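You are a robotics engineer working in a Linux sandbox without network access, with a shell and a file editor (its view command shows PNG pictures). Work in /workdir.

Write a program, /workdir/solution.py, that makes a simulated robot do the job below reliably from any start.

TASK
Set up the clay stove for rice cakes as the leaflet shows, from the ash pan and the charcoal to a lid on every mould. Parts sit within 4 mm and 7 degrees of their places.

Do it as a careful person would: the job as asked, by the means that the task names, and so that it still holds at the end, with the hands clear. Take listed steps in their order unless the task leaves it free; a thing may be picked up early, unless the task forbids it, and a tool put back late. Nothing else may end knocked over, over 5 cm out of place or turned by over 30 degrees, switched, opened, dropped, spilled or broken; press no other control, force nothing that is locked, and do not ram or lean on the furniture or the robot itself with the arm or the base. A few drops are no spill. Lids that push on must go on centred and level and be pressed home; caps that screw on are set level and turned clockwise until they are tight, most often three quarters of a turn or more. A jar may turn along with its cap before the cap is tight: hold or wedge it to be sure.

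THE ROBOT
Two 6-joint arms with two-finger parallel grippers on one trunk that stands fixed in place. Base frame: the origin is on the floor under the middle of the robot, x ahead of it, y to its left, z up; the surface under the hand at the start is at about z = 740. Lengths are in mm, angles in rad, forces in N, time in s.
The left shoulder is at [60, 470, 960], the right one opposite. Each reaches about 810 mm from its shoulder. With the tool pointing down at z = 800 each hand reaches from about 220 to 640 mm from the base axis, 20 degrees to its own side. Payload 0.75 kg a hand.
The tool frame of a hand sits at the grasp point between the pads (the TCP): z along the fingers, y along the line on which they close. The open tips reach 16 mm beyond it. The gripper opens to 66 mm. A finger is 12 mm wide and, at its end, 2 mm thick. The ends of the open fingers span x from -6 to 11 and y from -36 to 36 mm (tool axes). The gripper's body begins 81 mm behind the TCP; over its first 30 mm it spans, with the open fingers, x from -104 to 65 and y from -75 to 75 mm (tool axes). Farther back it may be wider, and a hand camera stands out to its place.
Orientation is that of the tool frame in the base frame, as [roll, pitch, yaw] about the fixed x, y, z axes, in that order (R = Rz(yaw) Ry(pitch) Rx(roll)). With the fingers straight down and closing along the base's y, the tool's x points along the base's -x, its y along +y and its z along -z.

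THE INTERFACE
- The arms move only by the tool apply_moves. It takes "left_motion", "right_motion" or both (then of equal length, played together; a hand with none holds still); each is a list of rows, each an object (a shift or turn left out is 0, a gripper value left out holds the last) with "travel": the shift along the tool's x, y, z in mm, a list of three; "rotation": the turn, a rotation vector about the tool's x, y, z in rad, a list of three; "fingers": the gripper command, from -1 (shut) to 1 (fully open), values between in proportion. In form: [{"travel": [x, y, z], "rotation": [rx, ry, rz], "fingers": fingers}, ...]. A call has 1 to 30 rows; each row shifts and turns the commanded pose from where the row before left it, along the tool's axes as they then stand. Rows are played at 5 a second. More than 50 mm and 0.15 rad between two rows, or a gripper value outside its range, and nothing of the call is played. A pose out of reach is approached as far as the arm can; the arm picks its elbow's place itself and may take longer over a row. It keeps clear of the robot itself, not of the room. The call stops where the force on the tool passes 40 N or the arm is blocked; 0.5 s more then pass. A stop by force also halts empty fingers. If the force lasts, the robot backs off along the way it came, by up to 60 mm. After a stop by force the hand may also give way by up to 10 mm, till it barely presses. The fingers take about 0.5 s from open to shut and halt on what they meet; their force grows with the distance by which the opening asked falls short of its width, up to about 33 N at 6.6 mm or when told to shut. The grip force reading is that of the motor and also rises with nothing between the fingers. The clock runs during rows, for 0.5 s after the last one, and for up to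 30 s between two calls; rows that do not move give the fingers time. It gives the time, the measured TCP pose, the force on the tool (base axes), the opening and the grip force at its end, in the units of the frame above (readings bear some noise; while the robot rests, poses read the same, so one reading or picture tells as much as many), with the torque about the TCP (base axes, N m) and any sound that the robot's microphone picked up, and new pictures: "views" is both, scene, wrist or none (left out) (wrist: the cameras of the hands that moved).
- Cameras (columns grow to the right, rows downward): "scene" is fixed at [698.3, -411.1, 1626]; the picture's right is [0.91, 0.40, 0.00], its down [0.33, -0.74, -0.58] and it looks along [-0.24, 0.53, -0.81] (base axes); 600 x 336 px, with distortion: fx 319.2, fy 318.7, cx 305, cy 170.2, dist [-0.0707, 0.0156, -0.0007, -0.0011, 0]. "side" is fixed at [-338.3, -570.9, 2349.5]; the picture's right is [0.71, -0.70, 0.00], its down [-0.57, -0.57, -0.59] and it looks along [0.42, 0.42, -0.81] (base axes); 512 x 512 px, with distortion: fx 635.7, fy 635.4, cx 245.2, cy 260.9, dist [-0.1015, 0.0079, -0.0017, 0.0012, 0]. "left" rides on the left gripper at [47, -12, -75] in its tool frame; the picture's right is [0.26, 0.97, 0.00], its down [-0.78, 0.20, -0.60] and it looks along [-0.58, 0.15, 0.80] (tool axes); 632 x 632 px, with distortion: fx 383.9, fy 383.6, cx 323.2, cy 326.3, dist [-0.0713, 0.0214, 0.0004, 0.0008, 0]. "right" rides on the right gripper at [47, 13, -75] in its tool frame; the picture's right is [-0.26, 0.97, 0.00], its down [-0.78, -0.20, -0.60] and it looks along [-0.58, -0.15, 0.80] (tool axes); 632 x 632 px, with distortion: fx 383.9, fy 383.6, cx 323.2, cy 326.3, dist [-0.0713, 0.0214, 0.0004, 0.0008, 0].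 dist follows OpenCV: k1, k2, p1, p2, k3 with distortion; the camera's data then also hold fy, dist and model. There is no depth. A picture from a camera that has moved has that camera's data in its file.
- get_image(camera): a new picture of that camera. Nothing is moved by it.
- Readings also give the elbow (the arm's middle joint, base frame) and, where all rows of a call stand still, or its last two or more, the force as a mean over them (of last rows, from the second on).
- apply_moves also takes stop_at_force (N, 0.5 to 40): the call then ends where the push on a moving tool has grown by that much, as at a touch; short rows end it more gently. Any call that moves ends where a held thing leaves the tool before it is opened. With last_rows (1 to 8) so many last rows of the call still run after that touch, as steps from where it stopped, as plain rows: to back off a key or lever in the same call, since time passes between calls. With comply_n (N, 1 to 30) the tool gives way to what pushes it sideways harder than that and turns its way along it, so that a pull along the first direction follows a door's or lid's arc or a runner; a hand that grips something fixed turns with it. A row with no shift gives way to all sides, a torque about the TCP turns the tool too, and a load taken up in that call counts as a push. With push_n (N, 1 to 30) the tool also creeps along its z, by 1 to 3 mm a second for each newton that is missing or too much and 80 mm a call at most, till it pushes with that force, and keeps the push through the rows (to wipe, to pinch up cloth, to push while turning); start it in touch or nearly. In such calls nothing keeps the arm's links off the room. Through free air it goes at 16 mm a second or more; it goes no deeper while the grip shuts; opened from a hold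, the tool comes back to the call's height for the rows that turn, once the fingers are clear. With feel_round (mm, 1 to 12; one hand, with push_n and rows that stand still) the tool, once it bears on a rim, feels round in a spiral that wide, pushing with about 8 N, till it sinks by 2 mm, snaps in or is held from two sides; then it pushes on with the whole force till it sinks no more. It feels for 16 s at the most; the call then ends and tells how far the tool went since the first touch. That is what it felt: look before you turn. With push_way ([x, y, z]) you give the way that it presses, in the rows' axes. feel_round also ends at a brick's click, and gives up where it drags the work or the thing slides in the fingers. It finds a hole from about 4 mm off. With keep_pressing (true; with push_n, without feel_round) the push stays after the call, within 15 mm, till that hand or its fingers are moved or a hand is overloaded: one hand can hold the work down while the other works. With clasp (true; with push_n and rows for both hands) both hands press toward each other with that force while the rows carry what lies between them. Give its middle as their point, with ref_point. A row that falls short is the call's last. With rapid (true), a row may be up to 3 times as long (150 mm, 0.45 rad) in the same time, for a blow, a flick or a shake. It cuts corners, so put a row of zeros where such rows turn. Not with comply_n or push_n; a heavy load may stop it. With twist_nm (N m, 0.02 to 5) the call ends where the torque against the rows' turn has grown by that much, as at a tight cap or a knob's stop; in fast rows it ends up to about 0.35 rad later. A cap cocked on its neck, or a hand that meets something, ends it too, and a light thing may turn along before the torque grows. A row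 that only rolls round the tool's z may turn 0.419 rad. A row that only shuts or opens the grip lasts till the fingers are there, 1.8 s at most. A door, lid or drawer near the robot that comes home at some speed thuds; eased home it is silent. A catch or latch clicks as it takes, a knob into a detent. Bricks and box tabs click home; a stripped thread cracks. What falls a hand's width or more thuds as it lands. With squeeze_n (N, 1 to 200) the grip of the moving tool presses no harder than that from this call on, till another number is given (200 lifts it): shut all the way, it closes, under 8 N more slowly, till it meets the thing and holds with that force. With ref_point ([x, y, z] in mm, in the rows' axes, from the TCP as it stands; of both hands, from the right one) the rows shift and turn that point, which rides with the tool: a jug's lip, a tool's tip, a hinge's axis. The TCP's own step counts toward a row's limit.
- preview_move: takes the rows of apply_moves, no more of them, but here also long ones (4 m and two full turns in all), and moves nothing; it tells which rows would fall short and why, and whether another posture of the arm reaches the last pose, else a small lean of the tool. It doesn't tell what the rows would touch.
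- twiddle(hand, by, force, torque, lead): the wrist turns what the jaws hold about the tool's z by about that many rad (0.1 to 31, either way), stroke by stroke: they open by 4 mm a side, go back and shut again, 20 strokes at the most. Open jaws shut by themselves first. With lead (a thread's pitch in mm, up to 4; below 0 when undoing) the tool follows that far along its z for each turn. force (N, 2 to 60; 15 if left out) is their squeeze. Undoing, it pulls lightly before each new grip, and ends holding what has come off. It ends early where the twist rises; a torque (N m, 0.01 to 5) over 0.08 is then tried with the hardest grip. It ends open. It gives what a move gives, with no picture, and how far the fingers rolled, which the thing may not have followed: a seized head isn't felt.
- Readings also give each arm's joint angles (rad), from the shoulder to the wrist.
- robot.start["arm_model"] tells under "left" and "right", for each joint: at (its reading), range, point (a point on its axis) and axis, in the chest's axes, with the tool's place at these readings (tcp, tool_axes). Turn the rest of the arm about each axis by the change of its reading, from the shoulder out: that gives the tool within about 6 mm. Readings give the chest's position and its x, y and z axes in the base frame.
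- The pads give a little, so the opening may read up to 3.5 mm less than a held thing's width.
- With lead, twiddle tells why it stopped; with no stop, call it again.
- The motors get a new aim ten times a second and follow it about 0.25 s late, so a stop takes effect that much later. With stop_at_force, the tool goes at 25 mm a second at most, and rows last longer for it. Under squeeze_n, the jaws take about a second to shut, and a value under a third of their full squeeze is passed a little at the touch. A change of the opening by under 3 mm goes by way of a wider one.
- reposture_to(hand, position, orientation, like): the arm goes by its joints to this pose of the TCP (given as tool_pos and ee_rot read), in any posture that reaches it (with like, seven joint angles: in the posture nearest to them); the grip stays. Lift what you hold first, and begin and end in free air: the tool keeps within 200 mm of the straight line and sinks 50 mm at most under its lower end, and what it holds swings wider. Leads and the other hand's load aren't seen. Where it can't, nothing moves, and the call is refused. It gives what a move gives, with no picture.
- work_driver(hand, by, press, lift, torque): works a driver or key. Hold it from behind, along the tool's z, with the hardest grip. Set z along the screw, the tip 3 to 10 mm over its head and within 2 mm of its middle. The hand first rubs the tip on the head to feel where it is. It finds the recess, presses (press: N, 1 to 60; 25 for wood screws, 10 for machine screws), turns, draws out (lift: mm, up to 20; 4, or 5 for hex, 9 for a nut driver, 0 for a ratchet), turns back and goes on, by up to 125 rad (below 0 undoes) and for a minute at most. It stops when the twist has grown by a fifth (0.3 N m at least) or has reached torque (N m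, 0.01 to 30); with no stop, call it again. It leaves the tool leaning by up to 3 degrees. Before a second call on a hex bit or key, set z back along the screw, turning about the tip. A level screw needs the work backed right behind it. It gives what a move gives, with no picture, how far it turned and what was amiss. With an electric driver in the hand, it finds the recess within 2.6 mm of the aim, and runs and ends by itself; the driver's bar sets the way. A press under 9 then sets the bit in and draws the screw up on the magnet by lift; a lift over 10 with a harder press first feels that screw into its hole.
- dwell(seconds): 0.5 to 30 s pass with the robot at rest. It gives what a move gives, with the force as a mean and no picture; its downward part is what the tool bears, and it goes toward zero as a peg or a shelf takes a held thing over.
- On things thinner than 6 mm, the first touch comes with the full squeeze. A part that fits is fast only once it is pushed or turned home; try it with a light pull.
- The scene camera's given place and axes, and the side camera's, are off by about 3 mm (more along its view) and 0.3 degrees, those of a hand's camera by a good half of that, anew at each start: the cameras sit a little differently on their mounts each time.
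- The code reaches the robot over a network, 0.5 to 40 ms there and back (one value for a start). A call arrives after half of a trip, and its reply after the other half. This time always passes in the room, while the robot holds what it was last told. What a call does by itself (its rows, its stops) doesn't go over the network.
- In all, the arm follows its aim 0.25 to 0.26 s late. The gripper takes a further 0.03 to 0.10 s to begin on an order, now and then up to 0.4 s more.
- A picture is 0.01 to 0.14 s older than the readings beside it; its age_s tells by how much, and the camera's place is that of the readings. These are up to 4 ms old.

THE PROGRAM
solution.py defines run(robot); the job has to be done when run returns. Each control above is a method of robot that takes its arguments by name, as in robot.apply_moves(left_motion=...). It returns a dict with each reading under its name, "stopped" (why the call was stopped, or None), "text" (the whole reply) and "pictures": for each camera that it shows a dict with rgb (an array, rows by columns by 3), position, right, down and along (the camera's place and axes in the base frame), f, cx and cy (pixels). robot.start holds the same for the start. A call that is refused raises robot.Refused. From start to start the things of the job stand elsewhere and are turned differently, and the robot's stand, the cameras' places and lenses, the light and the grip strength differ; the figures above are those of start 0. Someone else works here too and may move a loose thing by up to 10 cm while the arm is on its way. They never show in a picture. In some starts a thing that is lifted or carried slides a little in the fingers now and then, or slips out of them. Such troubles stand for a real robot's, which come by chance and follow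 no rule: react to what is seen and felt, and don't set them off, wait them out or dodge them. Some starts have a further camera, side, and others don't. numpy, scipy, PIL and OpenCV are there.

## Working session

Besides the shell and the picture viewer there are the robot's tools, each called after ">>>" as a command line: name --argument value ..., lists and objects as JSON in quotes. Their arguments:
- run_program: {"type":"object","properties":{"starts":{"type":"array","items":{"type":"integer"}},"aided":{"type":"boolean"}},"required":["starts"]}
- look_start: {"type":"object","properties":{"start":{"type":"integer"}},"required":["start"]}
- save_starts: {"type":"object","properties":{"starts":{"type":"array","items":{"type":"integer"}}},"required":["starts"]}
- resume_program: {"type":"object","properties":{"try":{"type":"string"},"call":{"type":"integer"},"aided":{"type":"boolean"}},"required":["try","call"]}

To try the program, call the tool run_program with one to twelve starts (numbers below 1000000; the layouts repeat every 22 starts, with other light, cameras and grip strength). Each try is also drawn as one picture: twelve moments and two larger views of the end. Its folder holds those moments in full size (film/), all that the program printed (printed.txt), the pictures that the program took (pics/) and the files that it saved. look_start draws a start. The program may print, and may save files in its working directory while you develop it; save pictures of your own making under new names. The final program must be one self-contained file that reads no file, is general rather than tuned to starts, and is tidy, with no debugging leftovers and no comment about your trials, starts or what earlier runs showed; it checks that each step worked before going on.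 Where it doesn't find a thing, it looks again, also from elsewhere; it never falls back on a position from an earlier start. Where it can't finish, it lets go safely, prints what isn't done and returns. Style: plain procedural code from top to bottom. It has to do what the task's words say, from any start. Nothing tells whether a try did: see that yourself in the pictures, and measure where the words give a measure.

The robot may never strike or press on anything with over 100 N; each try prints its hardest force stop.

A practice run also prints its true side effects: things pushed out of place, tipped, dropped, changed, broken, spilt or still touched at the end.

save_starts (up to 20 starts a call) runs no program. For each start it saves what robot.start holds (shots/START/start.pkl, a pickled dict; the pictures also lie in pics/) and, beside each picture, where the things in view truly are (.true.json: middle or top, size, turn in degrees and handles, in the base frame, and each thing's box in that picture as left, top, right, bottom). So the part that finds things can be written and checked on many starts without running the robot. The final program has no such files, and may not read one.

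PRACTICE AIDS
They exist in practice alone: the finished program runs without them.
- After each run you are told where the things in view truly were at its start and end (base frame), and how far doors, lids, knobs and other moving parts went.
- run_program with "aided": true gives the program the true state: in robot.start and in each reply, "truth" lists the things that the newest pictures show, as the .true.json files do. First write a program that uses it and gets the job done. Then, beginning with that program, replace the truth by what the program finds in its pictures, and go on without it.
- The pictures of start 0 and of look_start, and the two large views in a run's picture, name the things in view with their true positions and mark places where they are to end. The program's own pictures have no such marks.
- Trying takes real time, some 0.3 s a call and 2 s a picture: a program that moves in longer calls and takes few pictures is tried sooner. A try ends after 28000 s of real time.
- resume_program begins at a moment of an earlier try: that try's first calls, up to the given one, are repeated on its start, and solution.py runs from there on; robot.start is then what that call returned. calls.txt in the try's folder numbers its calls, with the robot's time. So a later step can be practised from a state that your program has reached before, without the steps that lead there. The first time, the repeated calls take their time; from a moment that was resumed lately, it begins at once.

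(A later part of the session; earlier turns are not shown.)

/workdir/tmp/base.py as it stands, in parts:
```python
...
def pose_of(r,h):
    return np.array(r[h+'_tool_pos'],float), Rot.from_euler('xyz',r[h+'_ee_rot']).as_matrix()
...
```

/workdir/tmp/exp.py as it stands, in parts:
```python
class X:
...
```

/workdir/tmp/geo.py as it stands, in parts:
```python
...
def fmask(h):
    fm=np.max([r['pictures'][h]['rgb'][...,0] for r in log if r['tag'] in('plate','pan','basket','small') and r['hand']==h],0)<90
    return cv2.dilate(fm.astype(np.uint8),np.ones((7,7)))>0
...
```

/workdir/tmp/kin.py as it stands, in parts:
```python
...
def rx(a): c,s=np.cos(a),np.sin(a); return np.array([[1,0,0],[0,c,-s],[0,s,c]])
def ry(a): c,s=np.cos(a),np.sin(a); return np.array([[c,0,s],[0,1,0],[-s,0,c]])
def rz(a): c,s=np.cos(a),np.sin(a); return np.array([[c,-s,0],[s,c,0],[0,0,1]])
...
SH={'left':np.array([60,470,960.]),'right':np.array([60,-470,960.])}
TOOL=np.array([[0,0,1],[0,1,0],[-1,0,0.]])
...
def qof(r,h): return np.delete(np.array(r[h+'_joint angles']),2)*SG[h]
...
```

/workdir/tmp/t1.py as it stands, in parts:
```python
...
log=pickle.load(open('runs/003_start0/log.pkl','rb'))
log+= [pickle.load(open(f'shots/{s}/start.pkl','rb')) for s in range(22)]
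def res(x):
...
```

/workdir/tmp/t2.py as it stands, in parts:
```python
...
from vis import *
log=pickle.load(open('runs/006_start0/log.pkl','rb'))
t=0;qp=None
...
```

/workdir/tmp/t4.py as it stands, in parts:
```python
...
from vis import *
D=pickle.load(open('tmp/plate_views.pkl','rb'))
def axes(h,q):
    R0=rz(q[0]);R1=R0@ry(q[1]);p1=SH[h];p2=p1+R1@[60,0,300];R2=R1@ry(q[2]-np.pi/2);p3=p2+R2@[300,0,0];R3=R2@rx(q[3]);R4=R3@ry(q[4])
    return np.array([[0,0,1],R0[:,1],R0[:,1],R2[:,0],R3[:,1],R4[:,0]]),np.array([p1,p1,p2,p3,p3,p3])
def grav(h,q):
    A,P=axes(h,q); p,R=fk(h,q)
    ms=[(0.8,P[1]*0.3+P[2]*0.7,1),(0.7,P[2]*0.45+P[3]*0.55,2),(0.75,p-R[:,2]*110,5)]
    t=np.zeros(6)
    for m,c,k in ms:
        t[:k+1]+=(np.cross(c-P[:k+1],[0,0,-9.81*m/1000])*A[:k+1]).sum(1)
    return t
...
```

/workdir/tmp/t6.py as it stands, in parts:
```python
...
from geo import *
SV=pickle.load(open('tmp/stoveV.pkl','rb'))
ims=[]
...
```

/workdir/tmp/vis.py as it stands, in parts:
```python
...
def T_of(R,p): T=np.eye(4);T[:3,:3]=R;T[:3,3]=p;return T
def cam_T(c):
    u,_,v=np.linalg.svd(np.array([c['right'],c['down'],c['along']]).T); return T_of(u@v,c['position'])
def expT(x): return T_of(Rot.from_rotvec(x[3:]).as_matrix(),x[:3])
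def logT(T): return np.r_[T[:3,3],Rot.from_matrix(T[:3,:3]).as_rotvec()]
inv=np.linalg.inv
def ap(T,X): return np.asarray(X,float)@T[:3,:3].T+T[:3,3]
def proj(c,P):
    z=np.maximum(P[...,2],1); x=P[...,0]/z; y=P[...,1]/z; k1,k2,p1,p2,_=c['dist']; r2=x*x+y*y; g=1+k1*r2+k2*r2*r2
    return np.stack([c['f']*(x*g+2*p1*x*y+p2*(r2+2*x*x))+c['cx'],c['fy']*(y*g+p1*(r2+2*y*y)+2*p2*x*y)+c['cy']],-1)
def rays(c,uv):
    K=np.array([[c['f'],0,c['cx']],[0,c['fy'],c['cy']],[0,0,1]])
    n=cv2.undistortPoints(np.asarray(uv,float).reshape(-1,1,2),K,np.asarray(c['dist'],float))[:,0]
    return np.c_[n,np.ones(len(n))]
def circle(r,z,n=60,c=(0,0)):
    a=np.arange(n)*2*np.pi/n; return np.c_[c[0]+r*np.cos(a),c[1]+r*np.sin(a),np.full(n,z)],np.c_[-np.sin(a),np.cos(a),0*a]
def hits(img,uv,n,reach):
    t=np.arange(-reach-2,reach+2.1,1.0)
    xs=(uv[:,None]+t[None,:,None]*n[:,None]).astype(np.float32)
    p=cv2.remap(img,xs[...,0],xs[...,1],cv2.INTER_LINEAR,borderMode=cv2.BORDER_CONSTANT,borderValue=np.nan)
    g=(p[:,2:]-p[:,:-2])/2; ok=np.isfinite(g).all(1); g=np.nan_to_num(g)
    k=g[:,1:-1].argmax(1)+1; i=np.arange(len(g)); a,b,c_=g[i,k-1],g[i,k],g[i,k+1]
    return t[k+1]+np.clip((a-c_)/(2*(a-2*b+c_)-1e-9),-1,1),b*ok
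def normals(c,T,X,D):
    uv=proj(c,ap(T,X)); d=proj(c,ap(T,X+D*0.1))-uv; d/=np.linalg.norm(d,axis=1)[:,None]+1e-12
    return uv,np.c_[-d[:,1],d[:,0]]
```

View /workdir/tmp/m.png

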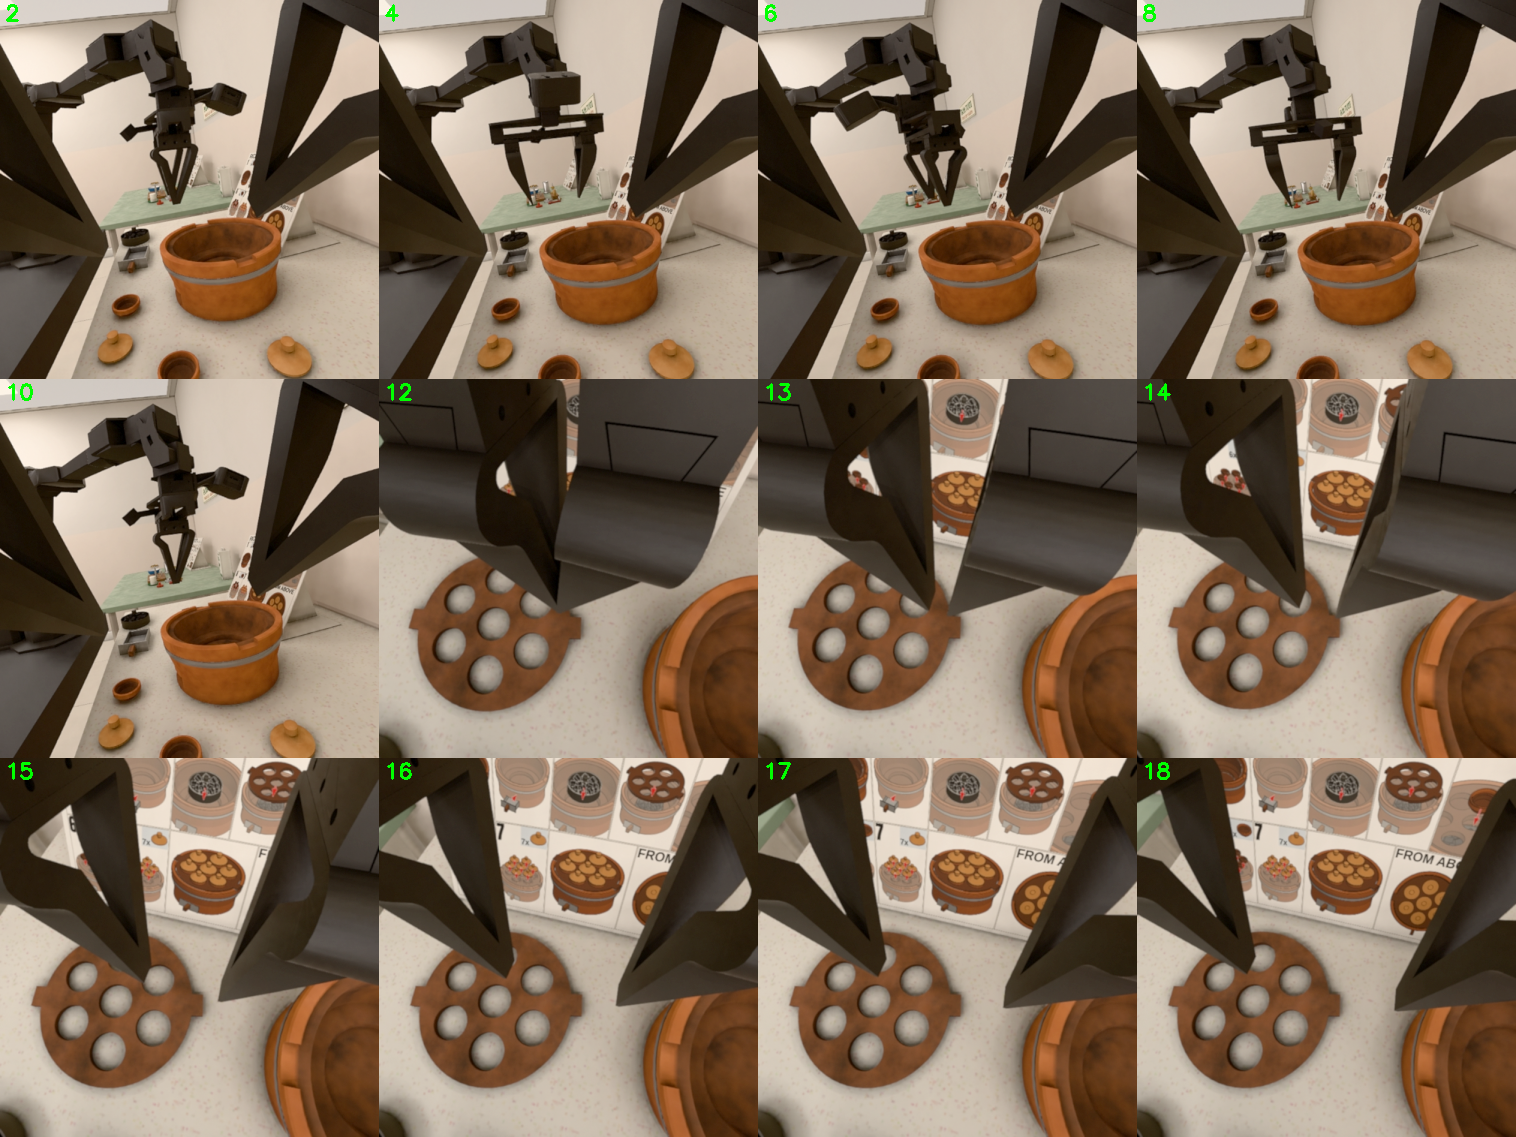

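```bash
cd /workdir; cat > tmp/t9.py <<'E'
import sys; sys.path.insert(0,'tmp')
from vis import *
log=pickle.load(open('runs/006_start0/log.pkl','rb'))
out=[]
for i,ax,tip,X0 in ((10,0,(175.5,581-379),[2.5,0,16]),(4,1,((531+581)/2-379,200),[2.5,0,16])):
    r=log[i]; c=r['pictures']['right']; P,Q=pose_of(r,'left'); T=inv(cam_T(c))@T_of(Q,P)
    uv=631-np.array(tip)/0.6; a=rays(c,uv)[0]; b=ap(T,X0); T=expT(np.r_[0,0,0,np.cross(b/np.linalg.norm(b),a/np.linalg.norm(a))])@T
    s=2.6; us,zs=np.meshgrid(np.arange(-140,110,1/s),np.arange(-240,30,1/s)); X=np.zeros(us.shape+(3,)); X[...,ax]=us; X[...,2]=zs
    m=proj(c,ap(T,X)).astype(np.float32); im=cv2.remap(c['rgb'],m[...,0],m[...,1],cv2.INTER_CUBIC); im=(255*(im/255.)**0.55).astype(np.uint8)
    for u in range(-140,110,20):
        cv2.putText(im,str(u),(int((u+140)*s)-10,im.shape[0]-5),0,.4,(0,0,255))
        for z in range(-240,30,20): cv2.circle(im,(int((u+140)*s),int((z+240)*s)),2 if u and z else 3,(0,255,0) if u and z else (255,0,0),-1)
    for z in range(-240,30,20): cv2.putText(im,str(z),(3,int((z+240)*s)+4),0,.4,(0,0,255))
    out.append(im); print(ap(inv(T),[0,0,0]))
cv2.imwrite('tmp/m.png',np.hstack(out)[...,::-1])
E
python3 tmp/t9.py
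cat > tmp/t10.py <<'E'
import sys,json; sys.path.insert(0,'tmp')
from vis import *
out=[]
for s,cn,z in ((4,'scene',833),(14,'scene',740),(3,'side',740),(1,'scene',740)):
    d=pickle.load(open(f'shots/{s}/start.pkl','rb')); c=d['pictures'][cn]; T=inv(cam_T(c)); k=.5
    ys,xs=np.meshgrid(np.arange(1100,-700,-1/k),np.arange(950,-50,-1/k)); m=proj(c,ap(T,np.stack([xs,ys,0*xs+z],-1))).astype(np.float32)
    im=cv2.remap(c['rgb'],m[...,0],m[...,1],cv2.INTER_CUBIC); im=(255*(im/255.)**0.6).astype(np.uint8)
    for x in range(0,950,100):
        cv2.putText(im,str(x),(3,int((950-x)*k)+4),0,.4,(0,0,255))
        for y in range(-600,1100,100): cv2.circle(im,(int((1100-y)*k),int((950-x)*k)),2,(0,255,0),-1)
    for y in range(-600,1100,200): cv2.putText(im,str(y),(int((1100-y)*k)-12,12),0,.4,(0,0,255))
    out.append(im)
cv2.imwrite('tmp/m2.png',np.vstack([np.hstack(out[:2]),np.hstack(out[2:])])[...,::-1])
E
python3 tmp/t10.py
```

```text
[  33.75 -317.65  -54.55]
[-318.26  -31.01  -49.65]
```

View /workdir/tmp/m.png

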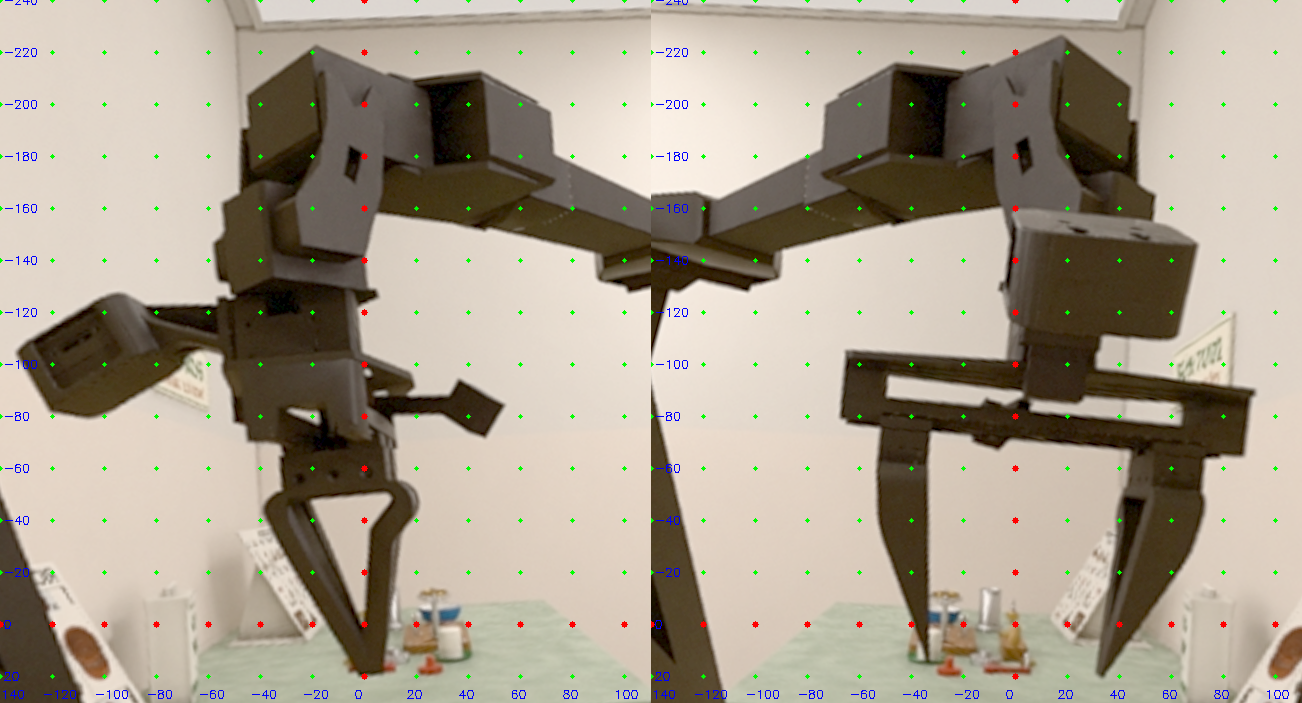

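View /workdir/tmp/m2.png

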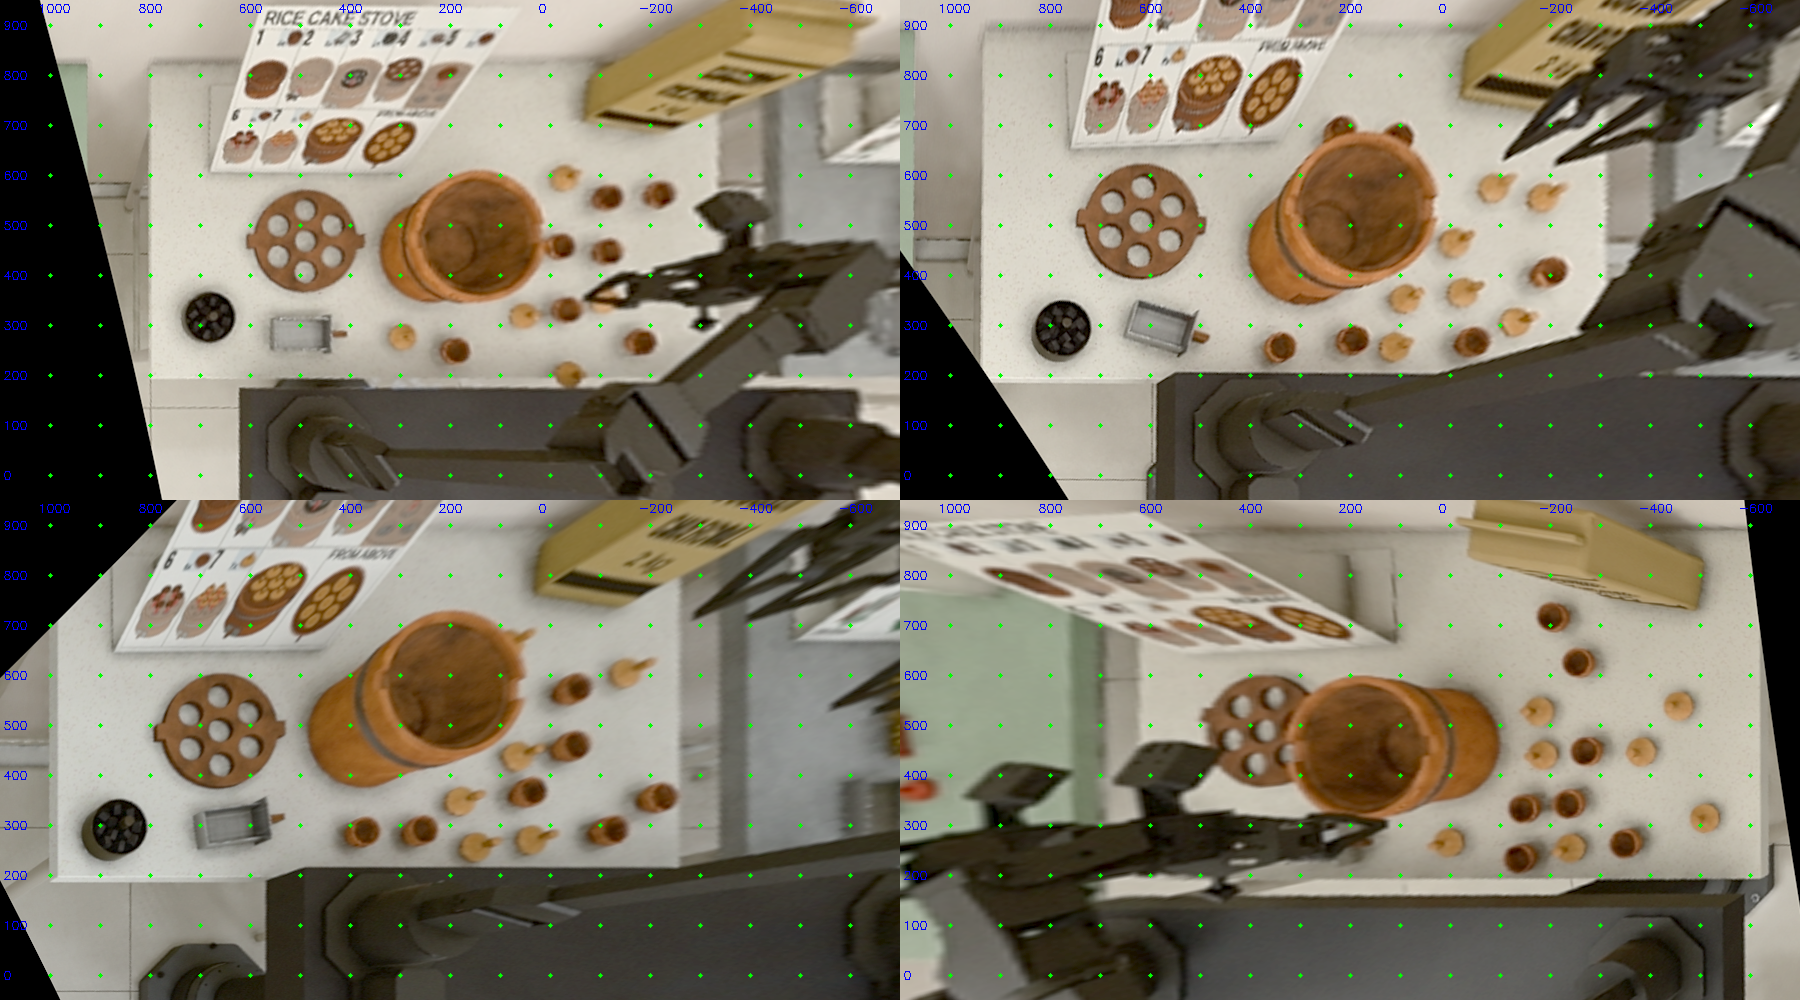

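```bash
cd /workdir; cat > tmp/t11.py <<'E'
import sys; sys.path.insert(0,'tmp')
from vis import *
log=pickle.load(open('runs/006_start0/log.pkl','rb'))
S=[pickle.load(open(f'shots/{s}/start.pkl','rb')) for s in range(22)]
M={}
for h in SH:
    Ts=[inv(T_of(*pose_of(r,h)[::-1]))@cam_T(r['pictures'][h]) for r in S]
    M[h]=T_of(Rot.from_matrix([T[:3,:3] for T in Ts]).mean().as_matrix(),np.mean([T[:3,3] for T in Ts],0)); print(h,np.round(M[h][:3].T,4).tolist(),np.std([T[:3,3] for T in Ts],0))
pickle.dump(M,open('tmp/M.pkl','wb'))
out=[]
def pts(w):
    return np.array([(sx*x,sy*(w/2+y),z) for x,y,z in((6,0,16),(6,2,16),(11,0,0),(11,8,0),(19,0,-20),(19,14,-20),(29,0,-43),(29,18,-43)) for sx in(1,-1) for sy in(1,-1)])
for h in SH:
    m=np.mean([r['pictures'][h]['rgb'][...,0]<70 for r in S],0)
    out.append((np.dstack([255-m*255]*3).astype(np.uint8),S[0]['pictures'][h],66,h))
for i in (12,14,15,16): out.append(((255*(log[i]['pictures']['left']['rgb']/255.)**.6).astype(np.uint8),log[i]['pictures']['left'],log[i]['left_opening'],'left'))
ims=[]
for im,c,w,h in out:
    im=im.copy()
    for p,X in zip(proj(c,ap(inv(M[h]),pts(w))),pts(w)):
        if np.abs(p).max()<900: cv2.circle(im,(int(round(p[0])),int(round(p[1]))),2,(0,255,0) if X[0]>0 else (255,0,0),-1)
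    ims.append(im[::-1,::-1][:460])
cv2.imwrite('tmp/m.png',np.vstack([np.hstack(ims[:3]),np.hstack(ims[3:])])[...,::-1])
E
python3 tmp/t11.py
```

```text
left [[0.2557, 0.9668, 0.0003], [-0.7757, 0.2053, -0.5967], [-0.5769, 0.1524, 0.8024], [47.1413, -12.5711, -75.9386]] [0.52 0.53 0.19]
right [[-0.2562, 0.9666, 0.0004], [-0.7757, -0.2054, -0.5967], [-0.5767, -0.1532, 0.8024], [47.1458, 12.4651, -76.5804]] [0.29 0.28 0.25]
```

View /workdir/tmp/m.png

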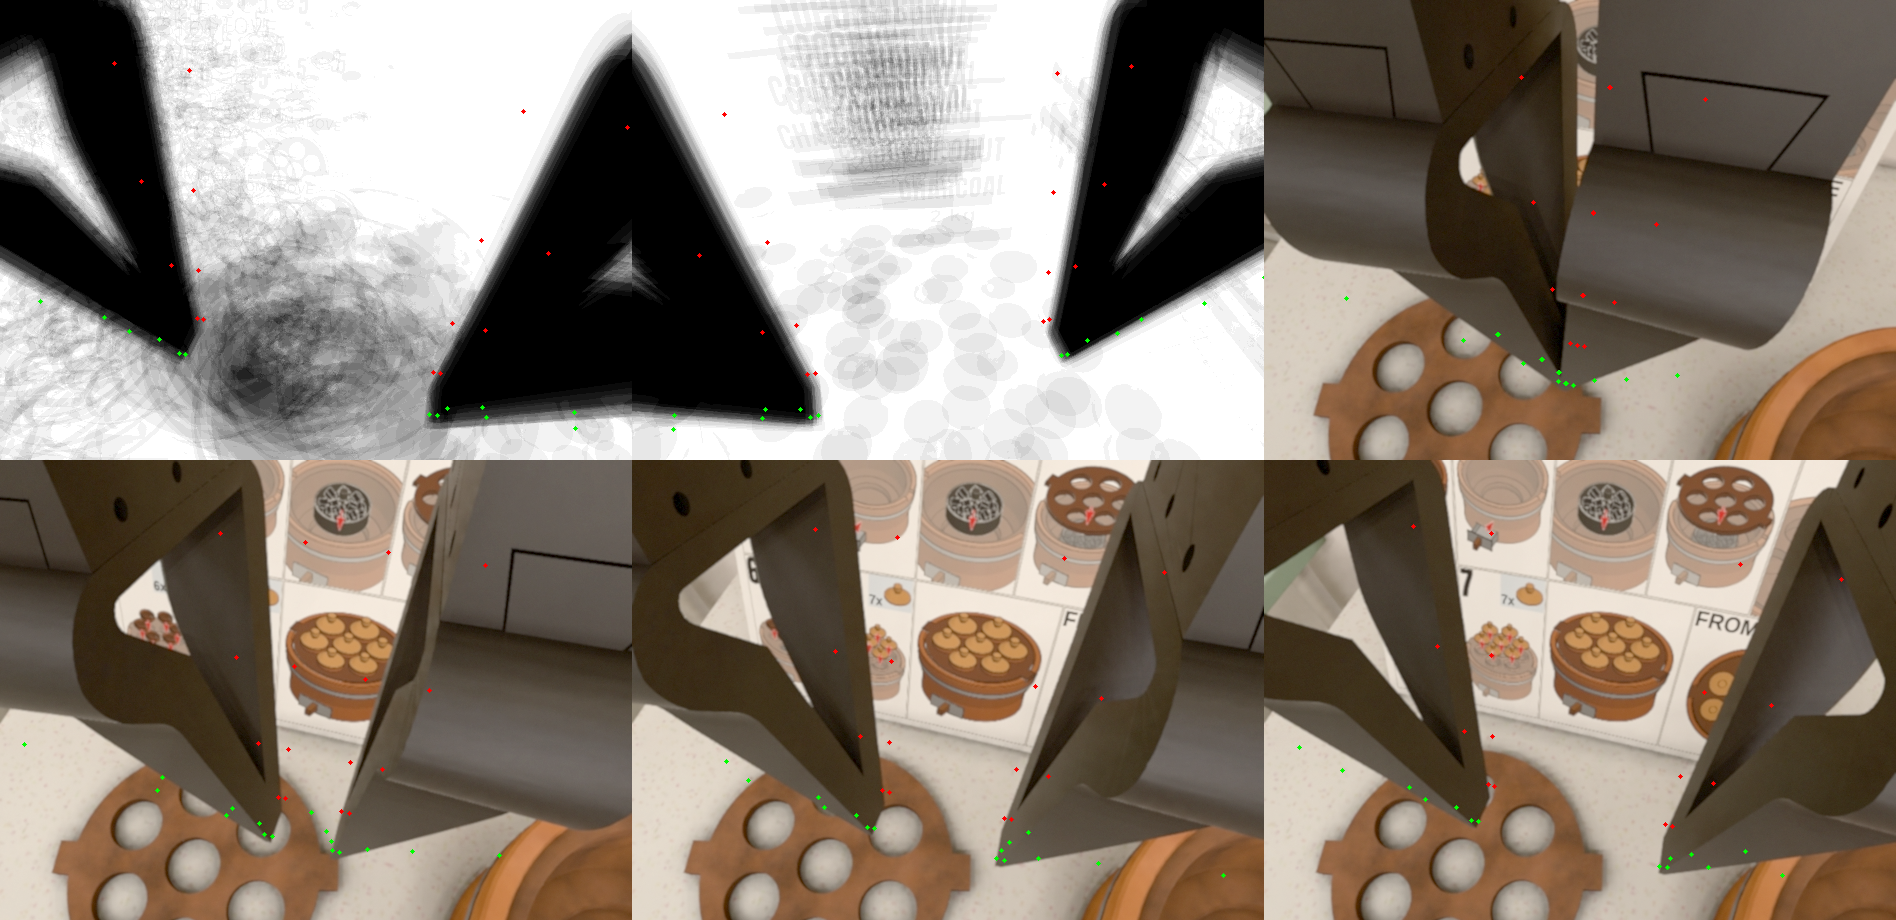

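```bash
cd /workdir; cat > tmp/t12.py <<'E'
import sys; sys.path.insert(0,'tmp')
from vis import *
log=pickle.load(open('runs/006_start0/log.pkl','rb'))
S=[pickle.load(open(f'shots/{s}/start.pkl','rb')) for s in range(22)]
M=pickle.load(open('tmp/M.pkl','rb'))
V=[dict(c=r['pictures'][h],h=h,w=r[h+'_opening'],k=2*s+j) for s,r in enumerate(S) for j,h in enumerate(SH)]
V+=[dict(c=log[i]['pictures']['left'],h='left',w=log[i]['left_opening'],k=0) for i in(13,14,15,16,17,18)]
def seg(a,b,t0,t1,n): a=np.array(a,float);b=np.array(b,float); t=np.linspace(t0,t1,n)[:,None]; return a+(b-a)*t,np.tile((b-a)/np.linalg.norm(b-a),(n,1))
def model(g,w,h):
    X=[];D=[]
    for s in(1,-1):
        y=w/2; near=(s==1)==(h=='right')
        E=[seg([g[0],s*(y+g[1]),g[9]],[g[2],s*(y+g[3]),-43],.08,.8,14),seg([g[6],s*(y+g[7]),-10],[g[4],s*(y+g[5]),g[9]],.05,.88,12),seg([g[4],s*(y+g[8]),g[9]],[g[0],s*(y+g[8]),g[9]],.3,.75,6)]
        for k,(x,d) in enumerate(E):
            if w<40 and near and k!=1: continue
            X.append(x);D.append(d*s)
    return np.vstack(X),np.vstack(D)
g=np.array([-5,.5,-27,3,6,2,14,11,0,16.]); g0=g.copy(); m=np.zeros((44,6)); sc=np.r_[1,1,1,[np.radians(1)]*3]
Tof=lambda v,x:inv(M[v['h']]@expT(x*sc))
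for it,reach in enumerate((22,14,8,5,3,2)):
    for v in V:
        img=np.minimum(v['c']['rgb'].astype(np.float32).max(2),110)
        X,D=model(g,v['w'],v['h']); uv,n=normals(v['c'],Tof(v,m[v['k']]),X,D)
        if it==0 and v is V[0]: print(np.c_[uv,n][[0,14,26]])
        o,s=hits(img,uv,n,reach); v['ok']=ok=s>4; v['q']=(uv+o[:,None]*n)[ok]; v['n']=n[ok]
    def F(x):
        mm=x[10:].reshape(-1,6); o=[]
        for v in V:
            e=((proj(v['c'],ap(Tof(v,mm[v['k']]),model(x[:10],v['w'],v['h'])[0][v['ok']]))-v['q'])*v['n']).sum(1); s=max(reach/4,.7); v['e']=np.median(np.abs(e)); o.append(np.sign(e)*s*np.sqrt(np.log1p((e/s)**2)))
        return np.concatenate(o+[(mm/[1.7,1.7,1.7,.17,.17,.17]).ravel(),(x[:10]-g0)/5])
    from scipy.sparse import lil_matrix
    n=len(F(np.r_[g,m.ravel()])); J=lil_matrix((n,10+264)); i=0
    for v in V: k=v['ok'].sum(); J[i:i+k,:10]=1; J[i:i+k,10+6*v['k']:16+6*v['k']]=1; i+=k
    for j in range(264): J[i+j,10+j]=1
    for j in range(10): J[i+264+j,j]=1
    R=least_squares(F,np.r_[g,m.ravel()],jac_sparsity=J,max_nfev=12,tr_options=dict(atol=1e-10,btol=1e-10,maxiter=600)); g=R.x[:10]; m=R.x[10:].reshape(-1,6); print(g)
print(np.array([v['e'] for v in V])); print([int(v['ok'].sum()) for v in V]); print(m[0::2].mean(0),m[1::2].mean(0),m.std(0),np.abs(m).max(0),m[0])
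E
time python3 tmp/t12.py
```

```text
[[432.76 323.77  -0.99   0.12]
 [533.65 314.54   0.41  -0.91]
 [440.67 286.85  -0.89  -0.45]]
[ -1.56   0.13 -22.81   5.85   7.92   3.    13.55  12.34  -0.08  15.3 ]
[ -1.53  -0.05 -22.66   5.72   7.73   2.63  13.47  12.03   0.02  15.65]
[ -1.53  -0.06 -22.64   5.71   7.77   2.6   13.47  12.05   0.01  15.6 ]
[ -1.54  -0.06 -22.67   5.73   7.84   2.43  13.43  12.18   0.01  15.59]
[ -1.52  -0.07 -22.69   5.74   7.85   2.41  13.4   12.25   0.01  15.57]
[ -1.52  -0.07 -22.69   5.74   7.87   2.38  13.39  12.29   0.01  15.56]
[0.44 0.09 0.18 0.09 0.13 0.1  0.13 0.08 0.18 0.1  0.13 0.09 0.15 0.1  0.23 0.11 0.17 0.08 0.16 0.07 0.14 0.12 0.13 0.1  0.16 0.18 0.13 0.15 0.19 0.1  0.26 0.11 0.13
 0.17 0.15 0.12 0.17 0.15 0.28 0.12 0.1  0.13 0.09 0.12 0.43 0.43 0.23 0.25 0.18 0.25]
[51, 64, 63, 64, 63, 64, 64, 64, 64, 64, 63, 64, 64, 64, 57, 63, 61, 64, 64, 64, 63, 64, 51, 64, 63, 59, 63, 64, 63, 64, 59, 56, 64, 64, 57, 64, 64, 64, 63, 64, 61, 64, 63, 61, 44, 44, 43, 64, 64, 63]
[ 0.16  0.32 -0.88  0.01  0.05 -0.03] [-0.13 -0.22  0.96 -0.01 -0.    0.05] [1.04 1.23 1.92 0.04 0.07 0.1 ] [2.34 2.93 4.35 0.11 0.33 0.23] [-0.5  -0.05 -0.48 -0.01  0.33  0.17]
real	0m14.143s
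user	0m14.095s
sys	0m0.155s
```

```bash
cd /workdir; cat > tmp/t13.py <<'E'
import sys; sys.path.insert(0,'tmp')
from geo import *
src=open('tmp/t4.py').read(); exec(src[src.index('def axes'):src.index('def res')])
D=[(d[0],d[3],0) for d in pickle.load(open('tmp/plate_views.pkl','rb'))]
W=T_of(rz(np.radians(-85)),[486,277,740])
D+=[(qof(log[i],'left'),W@inv(v['T']),1) for i,v in zip((39,40,41,42,43,44,46,47,48),pickle.load(open('tmp/stoveV.pkl','rb')))]
M=pickle.load(open('tmp/M.pkl','rb'))['left']
G=dict(a=[3]*6,m=[2,2,2,.3,.3,.3],w=[.4,.4,.3,.4,.4,.3,.1,1],g=[0.001,.3,.5,2,2,.001],s=[1.5]*6,b=[4,4,4,.3,.3],l=[2]*2,t=[5,5,5,1,1],S=[1]*6,C=[1]*6,B=[.3]*6)
def res(x,use):
    p={k:np.zeros(len(v)) for k,v in G.items()}; i=0
    for k in use: p[k]=x[i:i+len(G[k])]*G[k]; i+=len(G[k])
    o=[]
    for q,Ct,j in D:
        g=grav('left',q); u=q+np.radians(p['a']+p['g']*g+p['s']*(q-[0,.3,1.7,0,1.2,0])+p['S']*np.sin(q)+p['C']*np.cos(q)+p['B']*np.tanh(g/.05))
        R=rz(u[0])@ry(u[1]); P=R@[60,0,300]*(1+p['l'][0]/300); R=R@ry(u[2]-np.pi/2); P=P+R@[300+p['l'][1],0,0]; R=R@rx(u[3])@ry(u[4])@rx(u[5])
        T=T_of(np.eye(3),SH['left'])@expT(np.r_[p['b'][:3],np.radians(p['b'][3:]),0])@T_of(R@TOOL,P+R@[199.7,0,0])@expT(np.r_[p['t'][:3],np.radians(p['t'][3:]),0])
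        Cm=T@M@expT(np.r_[p['m'][:3],np.radians(p['m'][3:])]); O=T_of(np.eye(3),[[491,609,740],[486,277,740]][j]); w=p['w'][3*j:3*j+3]
        E=O@expT([w[0],w[1],p['w'][6+j],0,0,np.radians(w[2])])@inv(O)@Ct@inv(Cm); c=O[:3,3]+[0,0,60*j]; o+=list((ap(E,c)-c)/.3)+list(np.degrees(logT(E)[3:])/(.05+.05*j))
    res.p=p
    return np.r_[o,x]
for use in ('amw','amwg','amwb','amwt','amwgb','amwgt','amwgs','amwgl','amwgB','amwgSC','amwgbt','amwgbtl','amwgbtls'):
    S=least_squares(res,np.zeros(sum(len(G[k]) for k in use)),args=(use,),max_nfev=8); res(S.x,use); r=S.fun[:6*len(D)].reshape(-1,6)
    print(use,round(S.cost),'rms',r[:25].std(0),r[25:].std(0))
    if use in('amwg','amwgb','amwgbtls','amwgB'): print('    ',{k:res.p[k].round(2).tolist() for k in use})
E
time python3 tmp/t13.py
```

```text
amw 506 rms [1.67 1.67 2.81 1.1  1.3  1.18] [1.42 0.98 1.96 1.09 1.03 0.71]
amwg 409 rms [1.59 1.86 2.25 1.3  1.41 0.96] [1.56 1.41 2.01 1.07 1.31 0.59]
     {'a': [0.61, 1.07, -0.9, -1.47, 2.42, -1.52], 'm': [0.45, -1.06, 2.09, -0.24, 0.05, 0.01], 'w': [-4.8, 1.57, 0.71, -3.7, -1.78, 0.46, -0.04, -1.33], 'g': [-0.0, -0.07, 0.09, -0.57, -0.27, 0.0]}
amwb 201 rms [1.92 1.14 1.96 1.05 1.15 1.11] [1.19 1.53 1.39 0.99 1.06 0.63]
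amwt 504 rms [1.67 1.67 2.81 1.1  1.3  1.18] [1.42 0.98 1.96 1.09 1.03 0.71]
amwgb 189 rms [1.93 1.15 1.82 1.13 0.94 1.07] [1.26 1.48 1.25 0.9  1.2  0.58]
     {'a': [0.31, 0.51, -0.22, -1.36, 2.32, -1.46], 'm': [0.33, -1.84, 2.71, -0.25, 0.07, 0.03], 'w': [0.07, 0.44, 0.32, -0.13, -0.47, 0.08, 0.01, -0.97], 'g': [0.0, -0.03, 0.06, 0.13, -0.09, 0.0], 'b': [6.68, 1.89, 0.29, -0.08, -0.26]}
amwgt 408 rms [1.59 1.85 2.25 1.29 1.41 0.96] [1.56 1.41 2.01 1.07 1.31 0.59]
amwgs 299 rms [1.73 1.48 1.65 1.31 1.64 1.36] [1.26 1.38 1.52 1.4  1.48 0.95]
amwgl 407 rms [1.74 1.84 2.27 1.27 1.41 0.95] [1.77 1.36 2.06 1.03 1.29 0.58]
amwgB 409 rms [1.58 1.87 2.24 1.3  1.43 0.97] [1.56 1.37 1.98 1.05 1.29 0.58]
     {'a': [0.61, 1.05, -0.9, -1.47, 2.42, -1.53], 'm': [0.45, -1.05, 2.09, -0.24, 0.05, 0.01], 'w': [-4.81, 1.57, 0.72, -3.68, -1.79, 0.46, -0.04, -1.32], 'g': [-0.0, -0.07, 0.09, -0.58, -0.4, 0.0], 'B': [0.0, 0.01, -0.01, 0.0, 0.02, 0.0]}
amwgSC 294 rms [1.77 1.44 1.56 1.35 1.65 1.41] [1.19 1.14 1.51 1.25 1.39 0.84]
amwgbt 187 rms [1.93 1.14 1.81 1.14 0.93 1.07] [1.27 1.48 1.25 0.89 1.21 0.59]
amwgbtl 134 rms [1.44 0.96 1.15 1.12 0.85 1.11] [0.91 1.38 1.08 0.81 1.12 0.64]
amwgbtls 126 rms [1.38 1.01 1.05 1.12 0.74 1.05] [0.86 1.36 1.05 0.83 1.1  0.63]
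     {'a': [0.3, 0.87, 0.06, -1.37, 2.47, -1.5], 'm': [0.05, 0.04, -0.02, -0.02, 0.02, -0.01], 'w': [0.04, -0.57, 0.4, -0.13, 0.55, 0.03, 0.02, -1.57], 'g': [-0.0, -0.1, -0.08, 0.07, -0.03, 0.0], 'b': [10.82, 1.84, -2.53, -0.1, -0.17], 't': [-0.02, 0.35, -0.24, -0.12, -0.2], 'l': [-2.72, -3.44], 's': [0.17, 0.3, -0.01, 0.03, 0.01, 0.01]}
real	0m29.327s
user	0m29.653s
sys	0m0.185s
```

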